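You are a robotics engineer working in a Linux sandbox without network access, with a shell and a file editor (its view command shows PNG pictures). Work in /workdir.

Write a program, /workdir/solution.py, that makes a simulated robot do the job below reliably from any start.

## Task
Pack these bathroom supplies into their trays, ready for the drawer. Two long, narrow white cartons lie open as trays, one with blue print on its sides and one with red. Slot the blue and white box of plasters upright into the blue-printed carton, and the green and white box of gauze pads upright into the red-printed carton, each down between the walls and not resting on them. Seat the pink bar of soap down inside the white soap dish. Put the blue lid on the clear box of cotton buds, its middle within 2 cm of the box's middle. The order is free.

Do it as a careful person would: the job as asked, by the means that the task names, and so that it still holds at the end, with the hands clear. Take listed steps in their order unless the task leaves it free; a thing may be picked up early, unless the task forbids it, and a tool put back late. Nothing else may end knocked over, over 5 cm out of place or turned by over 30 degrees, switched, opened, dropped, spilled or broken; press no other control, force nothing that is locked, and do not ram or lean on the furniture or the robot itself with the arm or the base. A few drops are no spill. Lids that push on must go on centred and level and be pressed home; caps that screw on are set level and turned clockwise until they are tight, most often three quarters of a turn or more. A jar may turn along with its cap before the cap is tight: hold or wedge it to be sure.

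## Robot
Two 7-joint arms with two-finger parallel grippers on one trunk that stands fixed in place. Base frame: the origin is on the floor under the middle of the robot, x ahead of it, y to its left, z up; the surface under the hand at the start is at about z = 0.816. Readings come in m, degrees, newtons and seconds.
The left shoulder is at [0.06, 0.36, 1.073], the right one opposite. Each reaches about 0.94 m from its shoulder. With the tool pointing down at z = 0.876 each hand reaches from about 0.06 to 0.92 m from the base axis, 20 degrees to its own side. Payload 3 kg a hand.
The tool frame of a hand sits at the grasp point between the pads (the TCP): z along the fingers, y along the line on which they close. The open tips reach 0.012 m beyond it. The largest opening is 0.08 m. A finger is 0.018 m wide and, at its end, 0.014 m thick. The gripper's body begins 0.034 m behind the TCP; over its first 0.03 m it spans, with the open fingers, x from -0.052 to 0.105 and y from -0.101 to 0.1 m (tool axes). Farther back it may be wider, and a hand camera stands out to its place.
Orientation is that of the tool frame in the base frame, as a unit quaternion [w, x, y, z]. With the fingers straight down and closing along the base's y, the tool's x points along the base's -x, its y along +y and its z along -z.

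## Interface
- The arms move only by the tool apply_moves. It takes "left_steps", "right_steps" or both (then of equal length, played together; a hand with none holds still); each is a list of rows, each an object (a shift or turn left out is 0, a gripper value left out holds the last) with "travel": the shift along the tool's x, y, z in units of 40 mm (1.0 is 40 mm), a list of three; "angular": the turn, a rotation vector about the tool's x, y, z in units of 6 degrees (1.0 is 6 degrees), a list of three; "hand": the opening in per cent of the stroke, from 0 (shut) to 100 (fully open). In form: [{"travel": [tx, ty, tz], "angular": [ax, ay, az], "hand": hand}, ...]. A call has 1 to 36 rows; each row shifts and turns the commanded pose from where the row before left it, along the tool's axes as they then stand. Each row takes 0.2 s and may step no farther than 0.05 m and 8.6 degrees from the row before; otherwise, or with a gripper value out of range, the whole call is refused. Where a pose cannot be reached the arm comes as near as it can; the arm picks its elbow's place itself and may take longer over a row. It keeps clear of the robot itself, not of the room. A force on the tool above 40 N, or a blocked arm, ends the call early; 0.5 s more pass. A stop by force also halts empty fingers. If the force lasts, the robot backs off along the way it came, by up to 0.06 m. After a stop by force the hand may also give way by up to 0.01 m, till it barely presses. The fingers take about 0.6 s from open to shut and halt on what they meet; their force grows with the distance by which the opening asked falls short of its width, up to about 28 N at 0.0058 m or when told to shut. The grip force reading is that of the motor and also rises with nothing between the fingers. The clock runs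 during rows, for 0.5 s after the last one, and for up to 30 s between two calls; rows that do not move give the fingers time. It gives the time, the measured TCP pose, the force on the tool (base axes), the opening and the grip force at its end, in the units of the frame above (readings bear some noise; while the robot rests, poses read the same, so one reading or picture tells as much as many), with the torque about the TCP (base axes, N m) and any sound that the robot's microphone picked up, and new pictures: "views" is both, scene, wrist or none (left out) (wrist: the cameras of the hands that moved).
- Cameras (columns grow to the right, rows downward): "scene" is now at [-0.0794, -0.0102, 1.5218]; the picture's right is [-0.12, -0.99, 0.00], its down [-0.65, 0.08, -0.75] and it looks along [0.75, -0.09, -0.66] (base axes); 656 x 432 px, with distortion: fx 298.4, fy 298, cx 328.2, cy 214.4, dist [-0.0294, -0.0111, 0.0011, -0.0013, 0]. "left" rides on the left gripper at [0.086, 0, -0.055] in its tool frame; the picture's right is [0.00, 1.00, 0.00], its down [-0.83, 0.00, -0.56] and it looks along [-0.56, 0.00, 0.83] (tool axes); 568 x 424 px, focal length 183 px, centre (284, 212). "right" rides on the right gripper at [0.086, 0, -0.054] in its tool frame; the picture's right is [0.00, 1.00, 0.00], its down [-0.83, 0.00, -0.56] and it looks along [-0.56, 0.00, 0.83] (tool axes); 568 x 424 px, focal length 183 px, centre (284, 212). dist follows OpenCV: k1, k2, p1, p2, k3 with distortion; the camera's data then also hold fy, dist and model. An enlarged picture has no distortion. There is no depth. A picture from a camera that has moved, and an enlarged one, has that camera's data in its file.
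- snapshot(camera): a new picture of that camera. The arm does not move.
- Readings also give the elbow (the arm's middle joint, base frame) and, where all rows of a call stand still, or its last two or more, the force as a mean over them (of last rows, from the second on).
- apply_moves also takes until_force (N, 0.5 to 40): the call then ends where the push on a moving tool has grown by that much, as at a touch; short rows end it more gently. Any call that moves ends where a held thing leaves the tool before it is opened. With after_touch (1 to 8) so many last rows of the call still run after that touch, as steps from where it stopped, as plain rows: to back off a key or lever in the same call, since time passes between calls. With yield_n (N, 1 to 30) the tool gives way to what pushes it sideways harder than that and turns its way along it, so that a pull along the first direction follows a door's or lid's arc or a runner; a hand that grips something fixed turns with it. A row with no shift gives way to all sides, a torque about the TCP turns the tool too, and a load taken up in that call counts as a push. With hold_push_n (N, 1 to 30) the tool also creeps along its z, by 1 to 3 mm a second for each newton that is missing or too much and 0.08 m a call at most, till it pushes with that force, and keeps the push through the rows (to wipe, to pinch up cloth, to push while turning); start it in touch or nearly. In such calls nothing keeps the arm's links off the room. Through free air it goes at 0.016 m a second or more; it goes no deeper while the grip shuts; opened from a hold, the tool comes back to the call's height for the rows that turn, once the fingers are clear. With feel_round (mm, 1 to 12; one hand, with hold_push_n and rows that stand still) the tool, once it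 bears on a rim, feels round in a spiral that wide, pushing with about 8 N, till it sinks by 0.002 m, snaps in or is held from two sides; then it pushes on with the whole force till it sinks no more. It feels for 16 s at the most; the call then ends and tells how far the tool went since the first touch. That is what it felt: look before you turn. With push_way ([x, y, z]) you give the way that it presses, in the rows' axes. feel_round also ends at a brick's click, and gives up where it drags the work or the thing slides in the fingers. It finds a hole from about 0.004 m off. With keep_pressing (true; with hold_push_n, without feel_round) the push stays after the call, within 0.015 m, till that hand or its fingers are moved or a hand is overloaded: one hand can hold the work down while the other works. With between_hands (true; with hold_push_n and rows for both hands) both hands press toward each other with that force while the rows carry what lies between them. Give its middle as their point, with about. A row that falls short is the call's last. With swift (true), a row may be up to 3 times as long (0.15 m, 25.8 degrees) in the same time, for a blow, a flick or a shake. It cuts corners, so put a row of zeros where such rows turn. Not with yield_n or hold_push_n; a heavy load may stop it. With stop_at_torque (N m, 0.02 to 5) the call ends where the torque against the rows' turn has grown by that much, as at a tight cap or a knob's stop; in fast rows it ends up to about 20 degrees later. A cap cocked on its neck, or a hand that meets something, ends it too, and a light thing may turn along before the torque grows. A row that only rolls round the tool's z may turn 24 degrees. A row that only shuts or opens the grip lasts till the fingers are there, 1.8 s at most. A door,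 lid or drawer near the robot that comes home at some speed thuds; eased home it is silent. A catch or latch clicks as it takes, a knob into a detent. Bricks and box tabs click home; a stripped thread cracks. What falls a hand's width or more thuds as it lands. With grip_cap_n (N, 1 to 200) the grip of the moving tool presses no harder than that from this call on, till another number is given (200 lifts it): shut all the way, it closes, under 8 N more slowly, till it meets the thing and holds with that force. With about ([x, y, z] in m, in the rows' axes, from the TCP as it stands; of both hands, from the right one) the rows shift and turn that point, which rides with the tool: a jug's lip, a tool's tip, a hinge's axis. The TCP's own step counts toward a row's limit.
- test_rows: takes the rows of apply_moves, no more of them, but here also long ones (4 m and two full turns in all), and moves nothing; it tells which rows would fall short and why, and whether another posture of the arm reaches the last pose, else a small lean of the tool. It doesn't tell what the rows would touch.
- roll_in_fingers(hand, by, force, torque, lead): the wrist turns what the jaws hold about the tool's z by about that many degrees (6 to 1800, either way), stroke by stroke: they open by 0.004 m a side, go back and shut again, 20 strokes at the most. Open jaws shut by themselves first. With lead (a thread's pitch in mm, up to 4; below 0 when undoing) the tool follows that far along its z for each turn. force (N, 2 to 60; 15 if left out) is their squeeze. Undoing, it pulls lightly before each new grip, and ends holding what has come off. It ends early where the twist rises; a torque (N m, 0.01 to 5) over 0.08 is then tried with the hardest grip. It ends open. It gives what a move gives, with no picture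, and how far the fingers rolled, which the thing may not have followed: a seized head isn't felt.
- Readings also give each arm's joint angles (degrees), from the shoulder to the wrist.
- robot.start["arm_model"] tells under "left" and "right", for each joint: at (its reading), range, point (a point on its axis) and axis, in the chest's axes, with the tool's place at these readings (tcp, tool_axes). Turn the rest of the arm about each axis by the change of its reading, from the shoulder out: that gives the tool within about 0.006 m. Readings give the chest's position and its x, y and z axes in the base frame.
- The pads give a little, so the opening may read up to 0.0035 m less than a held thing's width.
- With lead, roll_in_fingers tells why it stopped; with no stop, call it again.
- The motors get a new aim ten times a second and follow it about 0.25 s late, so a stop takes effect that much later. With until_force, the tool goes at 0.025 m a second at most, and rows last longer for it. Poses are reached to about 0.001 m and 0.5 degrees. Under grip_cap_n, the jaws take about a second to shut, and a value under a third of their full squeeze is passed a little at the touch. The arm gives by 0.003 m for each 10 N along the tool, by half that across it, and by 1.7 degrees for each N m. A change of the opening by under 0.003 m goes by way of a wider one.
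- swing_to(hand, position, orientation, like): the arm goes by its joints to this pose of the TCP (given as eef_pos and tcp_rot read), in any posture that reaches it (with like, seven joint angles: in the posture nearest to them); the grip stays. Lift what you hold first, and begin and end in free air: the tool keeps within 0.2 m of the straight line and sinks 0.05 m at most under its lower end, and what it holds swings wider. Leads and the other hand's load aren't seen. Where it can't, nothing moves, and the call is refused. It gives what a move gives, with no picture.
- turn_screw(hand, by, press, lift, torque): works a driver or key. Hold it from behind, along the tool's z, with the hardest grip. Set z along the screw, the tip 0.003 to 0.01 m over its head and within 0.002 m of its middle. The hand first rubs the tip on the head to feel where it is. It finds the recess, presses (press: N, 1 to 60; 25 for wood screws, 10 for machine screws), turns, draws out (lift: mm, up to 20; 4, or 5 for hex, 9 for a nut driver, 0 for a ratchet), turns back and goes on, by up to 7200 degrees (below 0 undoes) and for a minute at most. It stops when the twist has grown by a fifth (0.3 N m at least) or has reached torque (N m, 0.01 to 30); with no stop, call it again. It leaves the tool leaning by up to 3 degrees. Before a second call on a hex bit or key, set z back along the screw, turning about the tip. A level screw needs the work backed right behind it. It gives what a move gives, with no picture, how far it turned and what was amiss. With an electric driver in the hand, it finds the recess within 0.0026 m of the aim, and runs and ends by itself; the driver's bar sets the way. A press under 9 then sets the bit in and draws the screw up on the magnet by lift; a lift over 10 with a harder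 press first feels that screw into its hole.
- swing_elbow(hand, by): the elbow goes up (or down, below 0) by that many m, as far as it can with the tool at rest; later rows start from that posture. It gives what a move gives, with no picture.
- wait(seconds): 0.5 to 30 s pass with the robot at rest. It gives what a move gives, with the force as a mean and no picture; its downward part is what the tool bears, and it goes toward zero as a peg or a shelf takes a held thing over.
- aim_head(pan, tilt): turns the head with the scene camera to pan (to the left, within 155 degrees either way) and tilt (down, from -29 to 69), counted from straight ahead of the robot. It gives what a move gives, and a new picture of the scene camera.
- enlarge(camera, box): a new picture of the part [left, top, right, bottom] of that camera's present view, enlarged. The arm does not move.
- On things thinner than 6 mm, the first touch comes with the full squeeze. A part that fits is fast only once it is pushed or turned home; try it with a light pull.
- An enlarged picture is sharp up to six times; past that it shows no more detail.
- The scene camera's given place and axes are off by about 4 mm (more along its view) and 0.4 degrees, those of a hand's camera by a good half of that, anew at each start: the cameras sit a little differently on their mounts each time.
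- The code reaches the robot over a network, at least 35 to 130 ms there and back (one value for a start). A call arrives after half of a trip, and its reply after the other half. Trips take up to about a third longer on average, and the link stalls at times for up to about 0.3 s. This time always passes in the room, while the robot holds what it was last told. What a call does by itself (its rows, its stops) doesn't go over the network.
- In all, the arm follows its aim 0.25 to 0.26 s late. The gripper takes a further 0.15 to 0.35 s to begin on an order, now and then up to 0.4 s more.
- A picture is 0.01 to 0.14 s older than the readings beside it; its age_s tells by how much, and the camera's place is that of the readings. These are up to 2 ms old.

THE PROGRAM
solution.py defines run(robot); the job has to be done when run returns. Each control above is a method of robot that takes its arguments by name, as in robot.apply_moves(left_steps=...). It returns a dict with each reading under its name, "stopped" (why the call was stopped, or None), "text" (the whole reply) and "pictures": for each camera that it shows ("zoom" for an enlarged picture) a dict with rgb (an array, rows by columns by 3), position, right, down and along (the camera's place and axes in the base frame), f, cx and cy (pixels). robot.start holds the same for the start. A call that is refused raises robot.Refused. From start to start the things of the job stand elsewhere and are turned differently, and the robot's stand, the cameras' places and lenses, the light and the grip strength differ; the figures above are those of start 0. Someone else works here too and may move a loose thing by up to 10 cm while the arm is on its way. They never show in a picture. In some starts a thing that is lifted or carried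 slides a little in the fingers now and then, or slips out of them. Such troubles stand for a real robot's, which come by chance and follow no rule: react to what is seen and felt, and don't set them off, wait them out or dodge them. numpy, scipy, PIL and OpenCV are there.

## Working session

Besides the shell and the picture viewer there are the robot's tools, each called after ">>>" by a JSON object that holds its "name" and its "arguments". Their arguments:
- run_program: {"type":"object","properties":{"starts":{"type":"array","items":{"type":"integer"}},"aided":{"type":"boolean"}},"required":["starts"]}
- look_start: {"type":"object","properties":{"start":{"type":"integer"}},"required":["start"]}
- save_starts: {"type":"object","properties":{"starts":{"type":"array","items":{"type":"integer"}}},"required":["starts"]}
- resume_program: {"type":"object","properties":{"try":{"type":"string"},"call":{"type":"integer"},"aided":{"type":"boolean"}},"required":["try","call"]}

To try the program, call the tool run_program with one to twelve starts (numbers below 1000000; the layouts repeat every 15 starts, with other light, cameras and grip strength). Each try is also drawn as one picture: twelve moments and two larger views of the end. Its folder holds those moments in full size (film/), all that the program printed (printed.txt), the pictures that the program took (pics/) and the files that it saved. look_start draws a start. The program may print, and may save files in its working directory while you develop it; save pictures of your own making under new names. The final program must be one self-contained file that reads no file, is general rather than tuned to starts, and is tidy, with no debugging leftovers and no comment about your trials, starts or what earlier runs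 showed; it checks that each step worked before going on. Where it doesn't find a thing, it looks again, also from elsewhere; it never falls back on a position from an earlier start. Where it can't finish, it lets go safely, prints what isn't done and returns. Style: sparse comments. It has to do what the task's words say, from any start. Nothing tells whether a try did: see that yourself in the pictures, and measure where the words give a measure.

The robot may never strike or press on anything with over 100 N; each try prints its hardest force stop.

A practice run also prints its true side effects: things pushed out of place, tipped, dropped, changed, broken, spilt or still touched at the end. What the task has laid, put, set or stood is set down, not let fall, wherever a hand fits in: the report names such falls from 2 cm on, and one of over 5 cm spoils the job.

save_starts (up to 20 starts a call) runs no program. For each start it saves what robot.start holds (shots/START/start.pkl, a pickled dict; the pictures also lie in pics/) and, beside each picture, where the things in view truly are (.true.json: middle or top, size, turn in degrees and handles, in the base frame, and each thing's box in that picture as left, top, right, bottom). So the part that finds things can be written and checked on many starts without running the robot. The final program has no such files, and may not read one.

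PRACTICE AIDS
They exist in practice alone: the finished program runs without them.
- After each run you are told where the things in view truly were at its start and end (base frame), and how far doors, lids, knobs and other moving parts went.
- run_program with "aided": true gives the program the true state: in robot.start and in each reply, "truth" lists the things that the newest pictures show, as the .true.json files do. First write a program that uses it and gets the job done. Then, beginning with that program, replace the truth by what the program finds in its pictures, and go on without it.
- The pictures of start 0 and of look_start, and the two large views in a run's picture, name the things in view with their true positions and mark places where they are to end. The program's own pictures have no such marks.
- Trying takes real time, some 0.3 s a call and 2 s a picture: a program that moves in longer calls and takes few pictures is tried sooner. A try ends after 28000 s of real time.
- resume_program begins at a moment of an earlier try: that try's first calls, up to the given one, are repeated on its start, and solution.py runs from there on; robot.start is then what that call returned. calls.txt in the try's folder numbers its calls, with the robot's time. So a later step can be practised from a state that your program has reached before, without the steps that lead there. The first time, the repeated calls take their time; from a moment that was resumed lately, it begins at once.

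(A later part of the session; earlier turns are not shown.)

```bash
cd /workdir; head -75 runs/015_start10/out.txt; tail -1 runs/015_start10/out.txt; echo; cat runs/015_start0/out.txt
```

```text
  cal [ 2.2  0.5 -0.2  3.9 -5.   4.3] 0.8156 551
  cal [-0.6  0.8 -2.9  2.9  0.3 -1.7] 0.8159 510
  calibrate #11 c21 table 0.8157 
  inspect #19 c31 plasters [325. 204. 871.] err [ 0.2 -0.6  3.2] -0.7 tilt 0/0 0.87/1.00 0.84/1.00
  inspect #21 c35 gauze [310.  64. 868.] err [-0.5 -0.8  0.2] 0.3 tilt 0/0 0.81/1.00 0.75/1.00
  inspect #22 c38 blue carton [421.  30. 835.]  0.67/1.00 0.61/1.00
  inspect #23 c40 red carton NONE  0.42/1.00 0.42/1.00
  inspect #24 c42 red carton [ 421. -248.  835.]  0.44/1.00 0.44/1.00
  inspect #25 c44 bud box [ 312. -129.  829.] err [-1.3  2.  -0.3] 0.7 tilt 0/0 0.69/1.00 0.68/1.00
  inspect #26 c46 lid NONE  0.19/1.00 0.19/1.00
  inspect #28 c50 lid [ 319. -535.  822.] err [-0.3  1.3 -0.3] -0.1 tilt 0/0 0.81/1.00 0.80/1.00
  inspect #30 c54 soap [ 647. -146.  831.] err [ 1.2  0.5 -0.3] -0.3 tilt 0/0 0.74/1.00 0.73/1.00
  inspect #31 c56 dish [ 775. -264.  828.] err [ 0.6 -0.2 -0.3] -0.2 tilt 0/0 0.28/1.00 0.26/1.00
  scan #41 c76 wall 1.000 42318 
  plan #41 c76 PLAN soap right cost 6.2 gap 21 grasp [21.1 -0.7 -0.8] tilt [0.  6.3] 
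  track #42 c80 err [ 0.2  0.3 -0.3] 0.1 tilt 0/0 0.73/1.00
  track #43 c82 err [ 0.3  0.2 -0.3] 0.4 tilt 0/0 0.73/1.00
  pick #44 c86 w 0.0544 t 132.5 0.64/0.61
  check_hold #45 c87 err [-0.1  0.2 -2.1] 0.3 tilt 1/0 held [ 3.8 -0.1 11.8] 0.51/0.70 0.64/0.70
  check_hold #46 c89 err [-1.4  0.4 -2.8] 0.3 tilt 5/7 held [ 2.6 -0.1 11. ] 0.64/0.70 0.72/0.64
  check_home #47 c90  0.74/0.21
  lower #47 c92 True miss [ 0.8 -0.8 -0.7] 
   MOVED soap [0.776, -0.267, 0.853] -94.0 -> [0.776, -0.27, 0.84] -93.0 0 at release soap 146.1
  inspect #49 c101 soap [ 777. -270.  840.] err [-0.1  1.1 -0.3] -0.5 tilt 0/0 0.58/1.00 0.56/1.00
  inspect #50 c103 dish [ 776. -265.  828.] err [ 0.5 -0.5 -0.3] -0.7 tilt 0/0 0.45/0.78 0.30/0.72
  verify #50 c103 soap DONE t 163.7 
  plan #50 c103 PLAN lid right cost 2.7 gap 31 grasp [6.8 0.  0. ] tilt [0. 0.] 
  track #51 c107 err [-0.8  1.2 -0.3] -0.0 tilt 0/0 0.79/1.00
  track #52 c109 err [-0.5  1.5 -0.3] -0.0 tilt 0/0 0.79/1.00
  pick #53 c113 w 0.0707 t 180.3 0.75/0.73
  check_hold #54 c114 err [ 0.3  1.8 -1.3] -0.0 tilt 0/0 held [-2.3  1.4 10.1] 0.68/0.77 0.79/0.78
  check_hold #55 c116 err [ 0.1  1.3 -1.4] -0.3 tilt 0/0 held [-2.3  1.4 10.1] 0.80/0.77 0.80/0.75
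  check_home #56 c117  0.89/0.16
  lower #56 c120 True miss [-2.2 -1.1 -1. ] 
  inspect #58 c129 lid [ 310. -129.  840.] err [-1.   1.7 -0.3] -0.2 tilt 0/0 0.83/1.00 0.83/1.00
  verify #58 c129 lid DONE t 213.2 
  plan #58 c129 PLAN gauze left cost 0.6 gap 45 grasp [0. 0. 0.] tilt [0. 0.] 
  track #59 c134 err [-0.7 -0.4  0.2] 0.7 tilt 0/0 0.81/1.00
  track #60 c136 err [-0.5 -0.5  0.2] 0.6 tilt 0/0 0.80/1.00
  pick #61 c140 w 0.0254 t 236.8 0.62/0.76
  check_hold #62 c141 err [ 0.6 -0.2  0.4] -0.1 tilt 0/1 held [-0.   0.  31.5] 0.93/0.76 0.95/0.76
  check_hold #63 c143 err [ 0.3 -0.7  0.3] 0.0 tilt 0/1 held [-0.   0.  31.5] 0.89/0.76 0.91/0.76
  check_home #64 c144  0.58/0.34
  lower #64 c146 True miss [0.7 0.2 1.1] 
  inspect #66 c155 gauze [ 422. -248.  871.] err [-0.  -0.8  0.2] -0.6 tilt 0/0 0.83/1.00 0.83/1.00
  inspect #67 c157 red carton [ 422. -248.  835.] err [-1.9  1.7 -0.3] -0.8 tilt 0/0 0.29/0.75 0.52/0.55
  verify #67 c157 gauze DONE t 269.3 
  plan #67 c157 PLAN plasters right cost 0.5 gap 50 grasp [0. 0. 0.] tilt [0. 0.] 
  track #68 c161 err [-3.  -0.4  3.2] -0.9 tilt 0/0 0.79/1.00
  track #69 c163 err [-3.8 -0.2  3.2] -1.1 tilt 0/0 0.72/1.00
  pick failed #70 call 166: the grip is off its mark ['0.22/0.99']
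>> The plasters: the grip is off its mark.
  inspect #72 c176 plasters [324. 204. 871.] err [ 0.1 -0.5  3.2] -0.5 tilt 0/0 0.87/1.00 0.85/1.00
  inspect #73 c179 blue carton [422.  30. 835.] err [-0.4  1.8 -0.3] -0.3 tilt 0/0 0.68/1.00 0.63/1.00
  verify #73 c179 plasters UNDONE t 315.2 
  plan #73 c179 PLAN plasters right cost 0.5 gap 50 grasp [0.1 0.  0. ] tilt [0. 0.] 
  track #74 c183 err [-2.7 -0.3  3.2] -0.5 tilt 0/0 0.79/1.00
  track #75 c185 err [-3.4  0.1  3.2] -0.7 tilt 0/0 0.73/1.00
  pick failed #76 call 188: the grip is off its mark ['0.15/0.97']
>> The plasters: the grip is off its mark.
  inspect #78 c198 plasters [323. 204. 871.] err [ 0.4 -0.2  3.2] -0.5 tilt 0/0 0.86/1.00 0.84/1.00
  inspect #79 c201 blue carton [422.  31. 835.] err [-0.6  1.6 -0.3] -0.3 tilt 0/0 0.65/1.00 0.60/1.00
  verify #79 c201 plasters UNDONE t 363.0 
  plan #79 c201 PLAN plasters right cost 0.5 gap 50 grasp [-0.2  0.   0. ] tilt [0. 0.] 
  track #80 c205 err [-2.9 -0.   3.2] -0.6 tilt 0/0 0.78/1.00
  track #81 c207 err [-3.8 -0.1  3.2] -0.8 tilt 0/0 0.73/1.00
  pick failed #82 call 210: the grip is off its mark ['0.15/0.99']
>> The plasters: the grip is off its mark.
  inspect #84 c220 plasters [323. 204. 871.] err [ 0.2 -0.6  3.2] -0.4 tilt 0/0 0.87/1.00 0.85/1.00
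  inspect #85 c223 blue carton [422.  30. 835.] err [-0.4  1.8 -0.3] -0.2 tilt 0/0 0.70/1.00 0.65/1.00
  verify #85 c223 plasters UNDONE t 411.0 
  plan #85 c223 PLAN plasters right cost 0.5 gap 50 grasp [-0.1  0.   0. ] tilt [0. 0.] 
  track #86 c227 err [-3.  -0.6  3.2] -0.6 tilt 0/0 0.78/1.00
  track #87 c229 err [-3.6 -0.4  3.2] -0.7 tilt 0/0 0.73/1.00
  pick failed #88 call 232: the grip is off its mark ['0.17/0.99']
END t 525.6 cpu 83 pics 106 calls 284

  cal [ 1.7  1.1 -1.8 -1.2  4.7  0.1] 0.8162 548
  cal [-0.2 -0.2  2.7  0.7 -1.8 -3.3] 0.8161 489
  calibrate #11 c21 table 0.8162 
  inspect #19 c31 plasters [395. 207. 872.] err [-0.8  1.1  3.7] -0.6 tilt 0/0 0.84/1.00 0.83/1.00
  inspect #21 c35 gauze [377.  80. 869.] err [-0.6 -1.   0.7] 0.3 tilt 0/0 0.77/1.00 0.67/1.00
  inspect #22 c37 blue carton [470.  79. 835.]  0.66/1.00 0.70/1.00
  inspect #23 c40 red carton [ 470. -200.  835.]  0.50/1.00 0.49/1.00
  inspect #24 c42 bud box [362. -80. 829.] err [-0.2  1.6  0.2] 0.4 tilt 0/0 0.66/1.00 0.66/1.00
  inspect #26 c46 lid [ 325. -274.  822.] err [1.4 0.3 0.2] 0.1 tilt 0/0 0.77/1.00 0.76/1.00
  inspect #28 c50 soap [676. -87. 831.] err [1.1 0.4 0.2] 0.5 tilt 0/0 0.72/1.00 0.72/1.00
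  inspect #29 c52 dish [ 823. -118.  828.] err [ 0.7 -1.1  0.2] 0.2 tilt 0/0 0.40/1.00 0.36/1.00
  scan #39 c72 wall 1.046 45710 
  plan #39 c72 PLAN soap right cost 4.4 gap 30 grasp [ 6.5  1.4 -1.4] tilt [-2.4  1.8] 
  track #40 c76 err [0.6 0.3 0.2] 0.6 tilt 0/0 0.72/1.00
  track #41 c78 err [0.4 0.1 0.2] 1.1 tilt 0/0 0.70/1.00
  pick #42 c82 w 0.0545 t 122.4 0.61/0.52
  check_hold #43 c83 err [-0.4  0.1 -0.6] 0.1 tilt 1/0 held [-7.6  0.   5.2] 0.58/0.48 0.61/0.52
  check_hold #44 c85 err [-1.  -0.2 -2.9] 1.0 tilt 10/14 held [-9.5  0.6  8.4] 0.62/0.50 0.68/0.56
  check_home #45 c86  0.81/0.36
  lower #45 c88 True miss [ 0.2 -0.3 -0.6] 
   MOVED soap [0.824, -0.119, 0.857] -64.0 -> [0.828, -0.119, 0.84] -65.0 0 at release soap 134.9
  inspect #47 c97 soap [ 827. -121.  842.] err [ 1.4 -1.5  2. ] 1.1 tilt 8/0 0.72/1.00 0.67/1.00
  inspect #48 c99 dish [ 824. -118.  828.] err [ 1.2 -0.7  0.2] 0.1 tilt 0/0 0.46/0.78 0.40/0.73
  verify #48 c99 soap UNDONE t 152.0 
  plan #48 c99 PLAN soap right cost 5.8 gap 27 grasp [19.9  5.8  7.6] tilt [-1.8 -0.5] 
  track #49 c103 err [ 1.2 -0.6  1.8] -0.9 tilt 8/0 0.72/1.00
  track #50 c105 err [ 1.3 -0.4  1.8] -1.0 tilt 8/0 0.71/1.00
   MOVED soap [0.828, -0.119, 0.84] -65.0 -> [0.825, -0.121, 0.84] -65.0 11 at pick soap 168.9
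  pick failed #50 call 106: a finger met something on the way down []
>> The soap: a finger met something on the way down.
  inspect #52 c114 soap [ 826. -121.  840.] err [0.8 0.8 0.2] 0.0 tilt 0/11 0.73/1.00 0.72/1.00
  inspect #53 c116 dish [ 824. -119.  828.] err [ 1.1 -1.1  0.2] 0.1 tilt 0/0 0.45/0.75 0.40/0.68
  verify #53 c116 soap DONE t 185.5 
  plan #53 c116 PLAN lid left cost 0.6 gap 28 grasp [-0.5  0.   0. ] tilt [0. 0.] 
  track #54 c121 err [ 0.6 -0.7  0.2] -0.0 tilt 0/0 0.80/1.00
  track #55 c123 err [ 0.9 -0.5  0.2] 0.1 tilt 0/0 0.79/1.00
  pick #56 c127 w 0.0707 t 207.9 0.78/0.73
  check_hold #57 c128 err [-0.1  0.  -0.3] 0.0 tilt 0/0 held [0.1 0.  7.9] 0.76/0.73 0.78/0.73
  check_hold #58 c130 err [-0.2 -0.2 -0.1] 0.2 tilt 0/0 held [0.1 0.  7.9] 0.77/0.73 0.79/0.75
  check_home #59 c131  0.64/0.30
   MOVED bud box [0.36, -0.08, 0.829] -90.0 -> [0.362, -0.078, 0.829] -89.0 0 at lower lid 218.2
  lower #59 c133 False miss [ 0.4  1.1 11.3] 
  check_hold #60 c135 err [ 0.4 -0.1 -0.2] 0.4 tilt 0/0 held [0.1 0.  7.9] 0.78/0.73 0.79/0.73
  check_home #61 c136  0.62/0.31
  lower #61 c138 False miss [ 1.2  1.  11.4] 
  check_hold #62 c140 err [ 0.1 -0.1 -0.5] 0.2 tilt 0/1 held [0.1 0.  7.9] 0.76/0.73 0.79/0.73
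  check_home failed #63 call 141: the bud box is not where it was ['0.44/0.30']
>> The lid: the bud box is not where it was.
  check_hold #64 c142 err [ 0.1 -0.1 -0.5] 0.2 tilt 0/1 held [0.1 0.  7.9] 0.76/0.73 0.79/0.73
  check_hold #65 c144 err [ 0.7  0.  -0.3] 0.1 tilt 0/1 held [0.1 0.  7.9] 0.78/0.73 0.78/0.73
  inspect #67 c154 lid [ 325. -276.  822.] err [1.6 0.9 0.2] 0.2 tilt 0/0 0.78/1.00 0.77/1.00
  inspect #68 c156 bud box [365. -80. 829.] err [1.8 1.1 0.2] -0.1 tilt 0/0 0.68/1.00 0.64/1.00
  verify #68 c156 lid UNDONE t 254.6 
  plan #68 c156 PLAN lid left cost 0.6 gap 28 grasp [-0.8  0.   0. ] tilt [0. 0.] 
  track #69 c161 err [ 1.3 -0.2  0.2] 0.1 tilt 0/0 0.80/1.00
  track #70 c163 err [ 1.2 -0.1  0.2] 0.1 tilt 0/0 0.79/1.00
  pick #71 c167 w 0.0705 t 276.4 0.77/0.73
  check_hold #72 c168 err [ 0.9  0.4 -0.1] 0.3 tilt 0/0 held [0.1 0.  7.9] 0.78/0.72 0.78/0.73
  check_hold #73 c170 err [ 1.2 -0.4  0.5] -0.1 tilt 0/1 held [0.1 0.  7.9] 0.78/0.72 0.79/0.73
  check_home #74 c171  0.66/0.31
  lower #74 c173 False miss [ 0.6  1.1 10.7] 
  check_hold #75 c175 err [0.9 0.1 0.2] 0.1 tilt 0/1 held [0.1 0.  7.9] 0.78/0.72 0.79/0.73
  check_home #76 c176  0.59/0.30
  lower #76 c178 False miss [ 1.3  0.9 10.8] 
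  check_hold #77 c180 err [ 1.6 -0.3 -0.3] 0.6 tilt 0/0 held [0.1 0.  7.9] 0.78/0.72 0.79/0.72
  check_home failed #78 call 181: the bud box is not where it was ['0.42/0.21']
>> The lid: the bud box is not where it was.
  check_hold #79 c182 err [ 1.6 -0.3 -0.3] 0.6 tilt 0/0 held [0.1 0.  7.9] 0.78/0.72 0.79/0.73
  check_hold #80 c184 err [0.8 0.6 0.8] 0.4 tilt 0/1 held [0.1 0.  7.9] 0.77/0.72 0.78/0.73
   MOVED lid [0.325, -0.274, 0.822] -90.0 -> [0.329, -0.275, 0.822] -90.0 0 at release lid 305.8
  inspect #82 c194 lid [ 329. -276.  822.] err [1.1 0.1 0.2] 0.2 tilt 0/0 0.79/1.00 0.77/1.00
  inspect #83 c196 bud box [368. -79. 829.] err [1.7 1.2 0.2] -0.2 tilt 0/0 0.67/1.00 0.64/1.00
  verify #83 c196 lid UNDONE t 323.7 
  plan #83 c196 PLAN lid left cost 1.1 gap 24 grasp [-0.5  0.   0. ] tilt [0. 0.] 
  track #84 c201 err [ 0.3 -0.9  0.2] 0.3 tilt 0/0 0.80/1.00
  track #85 c203 err [ 0.4 -0.9  0.2] 0.2 tilt 0/0 0.79/1.00
  pick #86 c207 w 0.0703 t 345.2 0.77/0.72
  check_hold #87 c208 err [ 0.3  0.1 -0.3] 0.0 tilt 0/0 held [0.1 0.  7.9] 0.77/0.72 0.79/0.73
  check_hold #88 c210 err [ 0.6  0.3 -0.3] -0.1 tilt 0/0 held [0.1 0.  7.9] 0.78/0.72 0.79/0.75
  check_home #89 c211  0.53/0.30
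   MOVED bud box [0.367, -0.077, 0.829] -89.0 -> [0.37, -0.075, 0.829] -89.0 0 at lower lid 355.9
  lower #89 c213 False miss [ 1.2  1.6 10.3] 
  check_hold #90 c215 err [ 0.8 -0.1  0.5] -0.1 tilt 0/0 held [0.1 0.  7.9] 0.78/0.72 0.79/0.72
  check_home #91 c216  0.56/0.19
  lower #91 c219 True miss [2.2 1.  0.2] 
   MOVED lid [0.37, -0.077, 0.84] -89.0 -> [0.375, -0.077, 0.84] -89.0 0 at release lid 367.9
   MOVED bud box [0.37, -0.076, 0.829] -89.0 -> [0.373, -0.076, 0.829] -89.0 0 at release lid 367.9
  inspect #93 c228 lid [375. -78. 840.] err [1.  0.2 0.2] 0.0 tilt 0/0 0.83/1.00 0.81/1.00
  verify #93 c228 lid DONE t 383.6 
  plan #93 c228 PLAN gauze left cost 6.6 gap 12 grasp [11.8  0.   0. ] tilt [0. 0.] 
  track #94 c233 err [-0.8 -0.9  0.7] 0.4 tilt 0/0 0.83/1.00
  track #95 c235 err [-0.8 -1.   0.7] 0.3 tilt 0/0 0.81/1.00
  pick #96 c239 w 0.0257 t 407.5 0.71/0.79
  check_hold #97 c240 err [-1.4  0.1  0.4] 0.0 tilt 0/0 held [-6.5  0.  30.8] 0.93/0.79 0.95/0.79
  check_hold #98 c242 err [-0.2 -0.1  1.1] -0.3 tilt 0/0 held [-7.2  0.2 30.5] 0.83/0.79 0.90/0.79
  check_home #99 c243  0.55/0.31
  lower #99 c245 True miss [ 0.5 -1.2  0.3] 
  inspect #101 c254 gauze [ 470. -203.  872.] err [1.6 0.4 0.7] 0.2 tilt 0/0 0.41/1.00 0.80/1.00
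  inspect #102 c256 red carton [ 471. -200.  835.] err [-0.2  0.9  0.2] -0.8 tilt 0/0 0.31/0.74 0.47/0.54
  verify #102 c256 gauze DONE t 441.6 
  plan #102 c256 PLAN plasters left cost 0.4 gap 50 grasp [0.1 0.  0. ] tilt [0. 0.] 
  track #103 c261 err [2.3 0.5 3.7] 0.1 tilt 0/0 0.79/1.00
  track #104 c263 err [1.5 0.5 3.7] -0.1 tilt 0/0 0.74/1.00
  pick #105 c267 w 0.0252 t 464.1 0.50/0.87
  check_hold #106 c268 err [1.7 0.1 3. ] 0.1 tilt 0/1 held [-0.1  0.  31.5] 0.94/0.85 0.94/0.85
  check_hold #107 c270 err [1.7 0.8 2.9] -0.3 tilt 0/1 held [ 0.7 -0.4 31.4] 0.87/0.85 0.92/0.85
  check_home #108 c271  0.66/0.31
  lower #108 c273 True miss [-0.2 -0.1  2.9] 
  inspect #110 c282 plasters [470.  75. 872.] err [-1.7  0.3  0.7] -0.2 tilt 0/0 0.83/1.00 0.84/1.00
  inspect #111 c284 blue carton [471.  79. 835.] err [1.3 0.5 0.2] -0.1 tilt 0/0 0.51/0.53 0.61/0.54
  verify #111 c284 plasters DONE t 494.3 
  inspect #113 c289 gauze [ 470. -203.  872.] err [1.6 0.4 0.7] 0.2 tilt 0/0 0.81/1.00 0.80/1.00
  inspect #114 c291 red carton [ 471. -200.  835.] err [-0.1  1.3  0.2] -0.9 tilt 0/0 0.31/0.75 0.44/0.53
  verify #114 c291 gauze DONE t 505.8 
  inspect #116 c295 soap [ 826. -122.  840.] err [1.  0.9 0.2] -0.0 tilt 0/11 0.73/1.00 0.72/1.00
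  inspect #117 c297 dish [ 824. -118.  828.] err [ 1.  -1.   0.2] -0.2 tilt 0/0 0.44/0.76 0.38/0.68
  verify #117 c297 soap DONE t 511.6 
  inspect #119 c301 lid [375. -78. 840.] err [1.  0.1 0.2] -0.1 tilt 0/0 0.83/1.00 0.81/1.00
  verify #119 c301 lid DONE t 516.7 
>> soap -> dish: done
>> lid -> bud box: done
>> gauze -> red carton: done
>> plasters -> blue carton: done
END t 518.9 cpu 77 pics 120 calls 302
```

```bash
cd /workdir && cat mk.sh && wc -l src/* && cat src/a_head.py src/b_arm.py
```

```text
#!/bin/bash
cd /workdir; ./build.sh src/a_head.py src/b_arm.py src/c_plan.py src/e_view.py src/f_find.py src/d_body.py src/g_look.py src/h_job.py "$@"
  128 src/a_head.py
  187 src/b_arm.py
  156 src/c_plan.py
  112 src/d_body.py
  128 src/e_view.py
  255 src/f_find.py
  155 src/g_look.py
  241 src/h_job.py
 1362 total
"""Packs plasters and gauze into their cartons, soap into its dish, and lids the cotton buds."""
import copy
import itertools
from collections import Counter, namedtuple
from functools import partial

import cv2
import numpy as np
from scipy.optimize import least_squares
from scipy.spatial import cKDTree
from scipy.spatial.transform import Rotation

DEG = np.pi / 180
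UP = np.array([0.0, 0.0, 1.0])
DOWNWARD = np.diag([1.0, -1.0, -1.0])
STROKE = 0.08
HANDS = ("right", "left")
OTHER = {"right": "left", "left": "right"}

# Outer sizes in a thing's own axes: x along it, y across it, z up.
SIZE = {name: np.array(size) for name, size in {
    "plasters": (0.072, 0.026, 0.105), "gauze": (0.072, 0.026, 0.105),
    "lid": (0.097, 0.071, 0.012), "soap": (0.087, 0.0555, 0.030),
    "blue carton": (0.185, 0.042, 0.038), "red carton": (0.185, 0.042, 0.038),
    "bud box": (0.088, 0.062, 0.026), "dish": (0.124, 0.089, 0.024)}.items()}
HOME = {"lid": "bud box", "plasters": "blue carton", "gauze": "red carton", "soap": "dish"}
BOXES = ("plasters", "gauze")
CARTONS = ("blue carton", "red carton")
# Height of a packed thing's middle above the counter.
SEATED = {"plasters": 0.0555, "gauze": 0.0555, "lid": 0.024, "soap": 0.024}

Pose = namedtuple("Pose", "p R")


class Setback(Exception):
    """A step did not work; the job is taken up afresh."""


# ---------------------------------------------------------------- geometry

def turn(vec):
    return Rotation.from_rotvec(vec).as_matrix()


def about(axis, angle):
    return turn(np.multiply.outer(angle, np.eye(3)[axis]))


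def turn_vector(R):
    return Rotation.from_matrix(R).as_rotvec()


def rotate(R, v):
    return (R @ np.asarray(v, float)[..., None])[..., 0]


def compose(a, b):
    return Pose(a.p + rotate(a.R, b.p), a.R @ b.R)


def inverse(a):
    back = np.swapaxes(a.R, -1, -2)
    return Pose(-rotate(back, a.p), back)


def place(pose, points):
    return pose.p[..., None, :] + points @ np.swapaxes(pose.R, -1, -2)


def heading(R):
    return np.arctan2(R[..., 1, 0], R[..., 0, 0])


def wrap(angle, period=2 * np.pi):
    return (angle + period / 2) % period - period / 2


def tilt_of(pose):
    return np.arccos(np.clip(pose.R[2, 2], -1, 1))


def corners(lo, hi):
    return np.array(list(itertools.product(*zip(lo, hi))))


def way_pose(way):
    """A way point is x, y, z, the unwrapped yaw, and the lean about the base's x and y."""
    lean = np.concatenate([way[..., 4:], np.zeros_like(way[..., :1])], -1)
    return Pose(way[..., :3], turn(lean) @ about(2, way[..., 3]) @ DOWNWARD)


def pose_way(pose, near_yaw):
    z = pose.R[..., 2]
    axis = np.cross(-UP, z)
    sine = np.linalg.norm(axis, axis=-1, keepdims=True)
    lean = axis / np.maximum(sine, 1e-9) * np.arctan2(sine, -z[..., 2:])
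    yaw = near_yaw + wrap(heading(turn(-lean) @ pose.R) - near_yaw)
    return np.concatenate([pose.p, yaw[..., None], lean[..., :2]], -1)


def mirrored(way):
    return way * [1, -1, 1, -1, -1, 1] + [0, 0, 0, 2 * np.pi, 0, 0]


def raised(way, by):
    way = way.copy()
    way[..., 2] += by
    return way


def evolve(cost, lo, hi, rng, size=400, rounds=6, seed=None):
    """Evolutionary search for the vector of least cost within bounds."""
    lo, hi = np.array(lo, float), np.array(hi, float)
    genes = rng.uniform(lo, hi, (2 * size, len(lo)))
    genes[::2] = np.where(rng.random(genes[::2].shape) < 0.4, (lo + hi) / 2, genes[::2])
    if seed is not None:
        genes[0] = seed
    costs = cost(genes)
    for k in range(rounds):
        keep = np.argsort(costs)[:max(6, size // (8 + 6 * k))]
        genes, costs = genes[keep], costs[keep]
        young = genes[rng.integers(len(genes), size=size)]
        spread = (hi - lo) * 0.25 * rng.random((size, 1)) * (rng.random(young.shape) < 0.5)
        young = np.clip(young + rng.normal(size=young.shape) * spread, lo, hi)
        genes, costs = np.r_[genes, young], np.r_[costs, cost(young)]
    return genes[costs.argmin()], costs.min()


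# ---------------------------------------------------------------- arm and room

def hand_balls():
    """Balls (x, y, z, radius) that cover the gripper's body and cameras, in tool axes."""
    balls = [(0, y, -0.051, 0.019) for y in np.linspace(-0.085, 0.085, 9)]
    balls += [(0, y, z, 0.027) for y in np.linspace(-0.078, 0.078, 6) for z in (-0.075, -0.1)]
    balls += [(0, y, -0.138, 0.032) for y in (-0.06, 0.06)]
    balls += [(-0.038, 0, -0.056, 0.02), (-0.038, 0, -0.075, 0.02), (0.089, 0, -0.063, 0.023),
              (0.055, 0, -0.082, 0.014), (0, 0, -0.13, 0.046), (0, 0, -0.17, 0.047)]
    return np.array(balls)


def finger_balls(width):
    return np.array([(0, s * (width / 2 + out), z, 0.01) for s in (-1, 1)
                     for out, z in ((0.007, 0.003), (0.015, -0.018))])


def thing_balls(name, pose):
    radius = min(SIZE[name].min() / 2, 0.013)
    axes = [np.linspace(-h, h, int(np.ceil(2 * h / 0.028)) + 1) for h in SIZE[name] / 2 - radius]
    points = place(pose, np.array(list(itertools.product(*axes))))
    return np.concatenate([points, np.full_like(points[..., :1], radius + 0.002)], -1)


class Arm:
    """Kinematics of one arm, for many postures at once."""

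    def __init__(self, hand, start):
        model = start["arm_model"][hand]
        chest = Pose(np.array(start["chest position"]), np.array(start["chest axes"]).T)
        self.hand = hand
        self.side = 1 if hand == "left" else -1
        self.zero = np.radians(model["at"])
        self.lo, self.hi = np.radians(model["range"]).T
        self.points = place(chest, np.array(model["point"]))
        axes = rotate(chest.R, model["axis"])
        self.axes = axes / np.linalg.norm(axes, axis=1, keepdims=True)
        self.skews = np.array([np.cross(np.eye(3), a) for a in self.axes])
        self.tool = compose(chest, Pose(model["tcp"], turn(turn_vector(np.array(model["tool_axes"]).T))))
        self.shoulder, elbow, wrist = self.points[[0, 3, 5]]
        fore = self.axes[4] * np.sign(self.axes[4] @ (wrist - elbow))
        inward, z = -self.side * self.axes[5], self.tool.R[:, 2]
        hub = wrist + (self.tool.p - wrist) - z * (z @ (self.tool.p - wrist))
        forearm = [(0.38, 0, 0.06), (0.33, 0, 0.06), (0.28, 0, 0.06), (0.23, 0, 0.06), (0.185, 0.03, 0.055),
                   (0.15, 0.06, 0.045), (0.11, 0.08, 0.042), (0.07, 0.088, 0.04), (0.035, 0.088, 0.042),
                   (0, 0.083, 0.05), (0, 0.04, 0.055), (0, 0, 0.053)]
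        self.links = {
            3: np.array([(*elbow + self.axes[3] * t, 0.07) for t in (-0.055, 0.055)]),
            4: np.array([(*wrist - fore * t + inward * u, r) for t, u, r in forearm]),
            5: np.array([(*hub + z * t, 0.047) for t in (-0.04, -0.01, 0.02)] + [(*(hub + wrist) / 2, 0.052)]),
            6: np.c_[place(self.tool, hand_balls()[:, :3]), hand_balls()[:, 3]]}
        self.radii = np.concatenate([b[:, 3] for b in self.links.values()])

    def frames(self, q):
        sin, cos = np.sin(q - self.zero), np.cos(q - self.zero)
        out = [Pose(np.zeros(3), np.eye(3))]
        for j, (K, point) in enumerate(zip(self.skews, self.points)):
            R = np.eye(3) + sin[:, j, None, None] * K + (1 - cos[:, j, None, None]) * (K @ K)
            out.append(compose(out[-1], Pose(point - R @ point, R)))
        return out[1:]

    def balls(self, frames):
        return np.concatenate([place(frames[j], b[:, :3]) for j, b in self.links.items()], 1)

    def step(self, q, frames, goal):
        """The smallest joint step toward a tool pose, as the arm's own control takes it."""
        tool = compose(frames[6], self.tool)
        axes = np.stack([f.R @ a for f, a in zip(frames, self.axes)], 1)
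        points = np.stack([f.R @ p + f.p for f, p in zip(frames, self.points)], 1)
        J = np.concatenate([np.cross(axes, tool.p[:, None] - points), 0.3 * axes], 2)
        D = goal.R @ np.swapaxes(tool.R, 1, 2)
        twist = np.stack([D[:, 2, 1] - D[:, 1, 2], D[:, 0, 2] - D[:, 2, 0], D[:, 1, 0] - D[:, 0, 1]], 1)
        sine = np.linalg.norm(twist, axis=1, keepdims=True) + 1e-12
        twist *= np.arctan2(sine, np.trace(D, axis1=1, axis2=2)[:, None] - 1) / sine
        miss = np.concatenate([goal.p - tool.p, 0.3 * twist], 1)
        dq = rotate(J, np.linalg.solve(np.swapaxes(J, 1, 2) @ J + 1e-4 * np.eye(6), miss[..., None])[..., 0])
        dq /= np.maximum(1, np.abs(dq).max(1, keepdims=True) / 0.35)
        return np.clip(q + dq, self.lo, self.hi), np.linalg.norm(miss, axis=1)

    def solve(self, goal, swivel):
        reach = goal.p - self.shoulder
        q = np.tile(np.radians([0, 15, 0, 95, 0, 70, -45]), (len(reach), 1))
        q[:, 0] = -self.side * np.arctan2(reach[:, 1], reach[:, 0]) - 0.8 * swivel
        q[:, 2] = swivel
        x = compose(self.frames(q)[6], self.tool).R
        q[:, 6] += self.side * wrap(heading(goal.R) - heading(x))
        for _ in range(16):
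            q, miss = self.step(q, self.frames(q), goal)
        return q, miss

    def strain(self, q):
        """Grows as a joint nears its stop or the elbow straightens; over 1 is too near."""
        room = np.minimum(q - self.lo, self.hi - q).min(1)
        return np.maximum(0, np.maximum((13 * DEG - room) / (8 * DEG), (52 * DEG - q[:, 3]) / (14 * DEG)))


class Field:
    """Distances to the nearest obstacle, on a grid."""

    def __init__(self, origin, cell, values):
        self.origin, self.cell, self.values = np.asarray(origin), cell, values

    def __call__(self, points):
        index = ((points - self.origin) / self.cell + 0.5).astype(np.int32)
        return self.values.ravel()[np.ravel_multi_index(np.moveaxis(index, -1, 0), self.values.shape, "clip")]


def clutter_field(cloud, solids, table):
    """Everything seen is taken to stand solid on the counter."""
    origin, cell = np.array([0.05, -0.85, table]), 0.005
    tops = np.zeros((230, 310), np.float32)
    i, j = np.clip(np.round((cloud - origin)[:, :2] / cell).astype(int), 0, np.array(tops.shape) - 1).T
    np.maximum.at(tops, (i, j), cloud[:, 2] - table)
    for points in solids:
        outline = cv2.convexHull(np.round((points - origin)[:, 1::-1] / cell * 16).astype(np.int32))
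        tops = np.maximum(tops, cv2.fillConvexPoly(tops * 0, outline, points[:, 2].max() - table, shift=4))
    layers = [cv2.distanceTransform((tops < max(k - 0.5, 1.6) * cell).astype(np.uint8), cv2.DIST_L2, 5)
              for k in range(76)]
    flat = np.minimum(np.stack(layers, 2), 24) ** 2
    full = flat.copy()
    for k in range(1, 24):
        np.minimum(full[..., k:], flat[..., :-k] + k * k, out=full[..., k:])
    return Field(origin, cell, np.sqrt(full) * cell)


def bulk_field(balls, radii, columns, wall, table):
    """The other arm, both arms' columns, the wall, and the space where things may hang on it."""
    origin, cell = np.array([-0.3, -0.9, table]), 0.015
    x, y, z = np.meshgrid(*[o + cell * np.arange(n, dtype=np.float32) for o, n in zip(origin, (100, 120, 52))],
                          indexing="ij", sparse=True)
    hung = np.hypot(np.maximum(wall - 0.17 - x, 0), np.maximum(table + 0.37 - z, 0))
    values = np.minimum(hung, wall - x) + 0 * y
    for c in columns:
        values = np.minimum(values, np.sqrt((x - c[0]) ** 2 + (y - c[1]) ** 2 + np.maximum(z - c[2], 0) ** 2) - 0.09)
    for c, r in zip(balls, radii):
        values = np.minimum(values, np.sqrt((x - c[0]) ** 2 + (y - c[1]) ** 2 + (z - c[2]) ** 2) - r - 0.01)
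    return Field(origin, cell, values)


class Rehearsal:
    """Plays many paths through on the arm's model, and keeps the worst of each."""

    def __init__(self, arm, q, table, bulk):
        self.arm, self.q, self.table, self.bulk = arm, q, table, bulk
        self.gap, self.grip_gap = np.ones(len(q)), np.ones(len(q))
        self.strain, self.miss, self.toll = np.zeros((3, len(q)))

    def note(self, frames, clutter, extra=None):
        balls = self.arm.balls(frames)
        gaps = np.minimum(np.minimum(clutter(balls), self.bulk(balls)), balls[..., 2] - self.table + 0.012)
        gap = (gaps - self.arm.radii).min(1)
        self.gap = np.minimum(self.gap, gap)
        if extra is not None:
            points = place(compose(frames[6], self.arm.tool), extra[..., :3])
            self.grip_gap = np.minimum(self.grip_gap, (clutter(points) - extra[..., 3]).min(1))
        return np.maximum(1 - gap / 0.04, 0) ** 2

    def follow(self, a, b, clutter, extra=None):
        span = np.maximum(np.linalg.norm((b - a)[..., :3], axis=-1) / 0.02,
                          np.linalg.norm((b - a)[..., 3:], axis=-1) / (8 * DEG))
        count = int(np.clip(np.ceil(np.percentile(span, 80)), 2, 30))
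        frames, toll = self.arm.frames(self.q), 0
        for t in np.arange(1, count + 1) / count:
            goal = way_pose(a + (b - a) * t)
            self.q, _ = self.arm.step(self.q, frames, goal)
            frames = self.arm.frames(self.q)
            toll = np.maximum(toll, self.note(frames, clutter, extra))
            self.strain = np.maximum(self.strain, self.arm.strain(self.q))
        self.q, _ = self.arm.step(self.q, frames, goal)
        self.miss = np.maximum(self.miss, self.arm.step(self.q, self.arm.frames(self.q), goal)[1])
        self.toll += toll + 0.012 * span + 0.1 * np.maximum(span - 1.5 * count, 0)

    def swing(self, q, clutter):
        for t in np.linspace(0.1, 1, 10):
            self.note(self.arm.frames(self.q + (q - self.q) * t), clutter, finger_balls(STROKE))
        self.toll += 0.1 * np.linalg.norm(q - self.q, axis=1)
        self.q = q

    def cost(self):
        return (self.toll + 12 * np.maximum(1 - self.gap / 0.03, 0) ** 2
                + 2 * np.maximum(1 - self.grip_gap / 0.016, 0) ** 2
                + 2 * self.strain ** 2 + 30 * np.maximum(self.strain - 1, 0) + 1000 * self.miss)

    def sound(self):
        return bool(self.gap[0] > 0.003 and self.grip_gap[0] > -0.008 and self.strain[0] < 1.3 and self.miss[0] < 0.002)
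```

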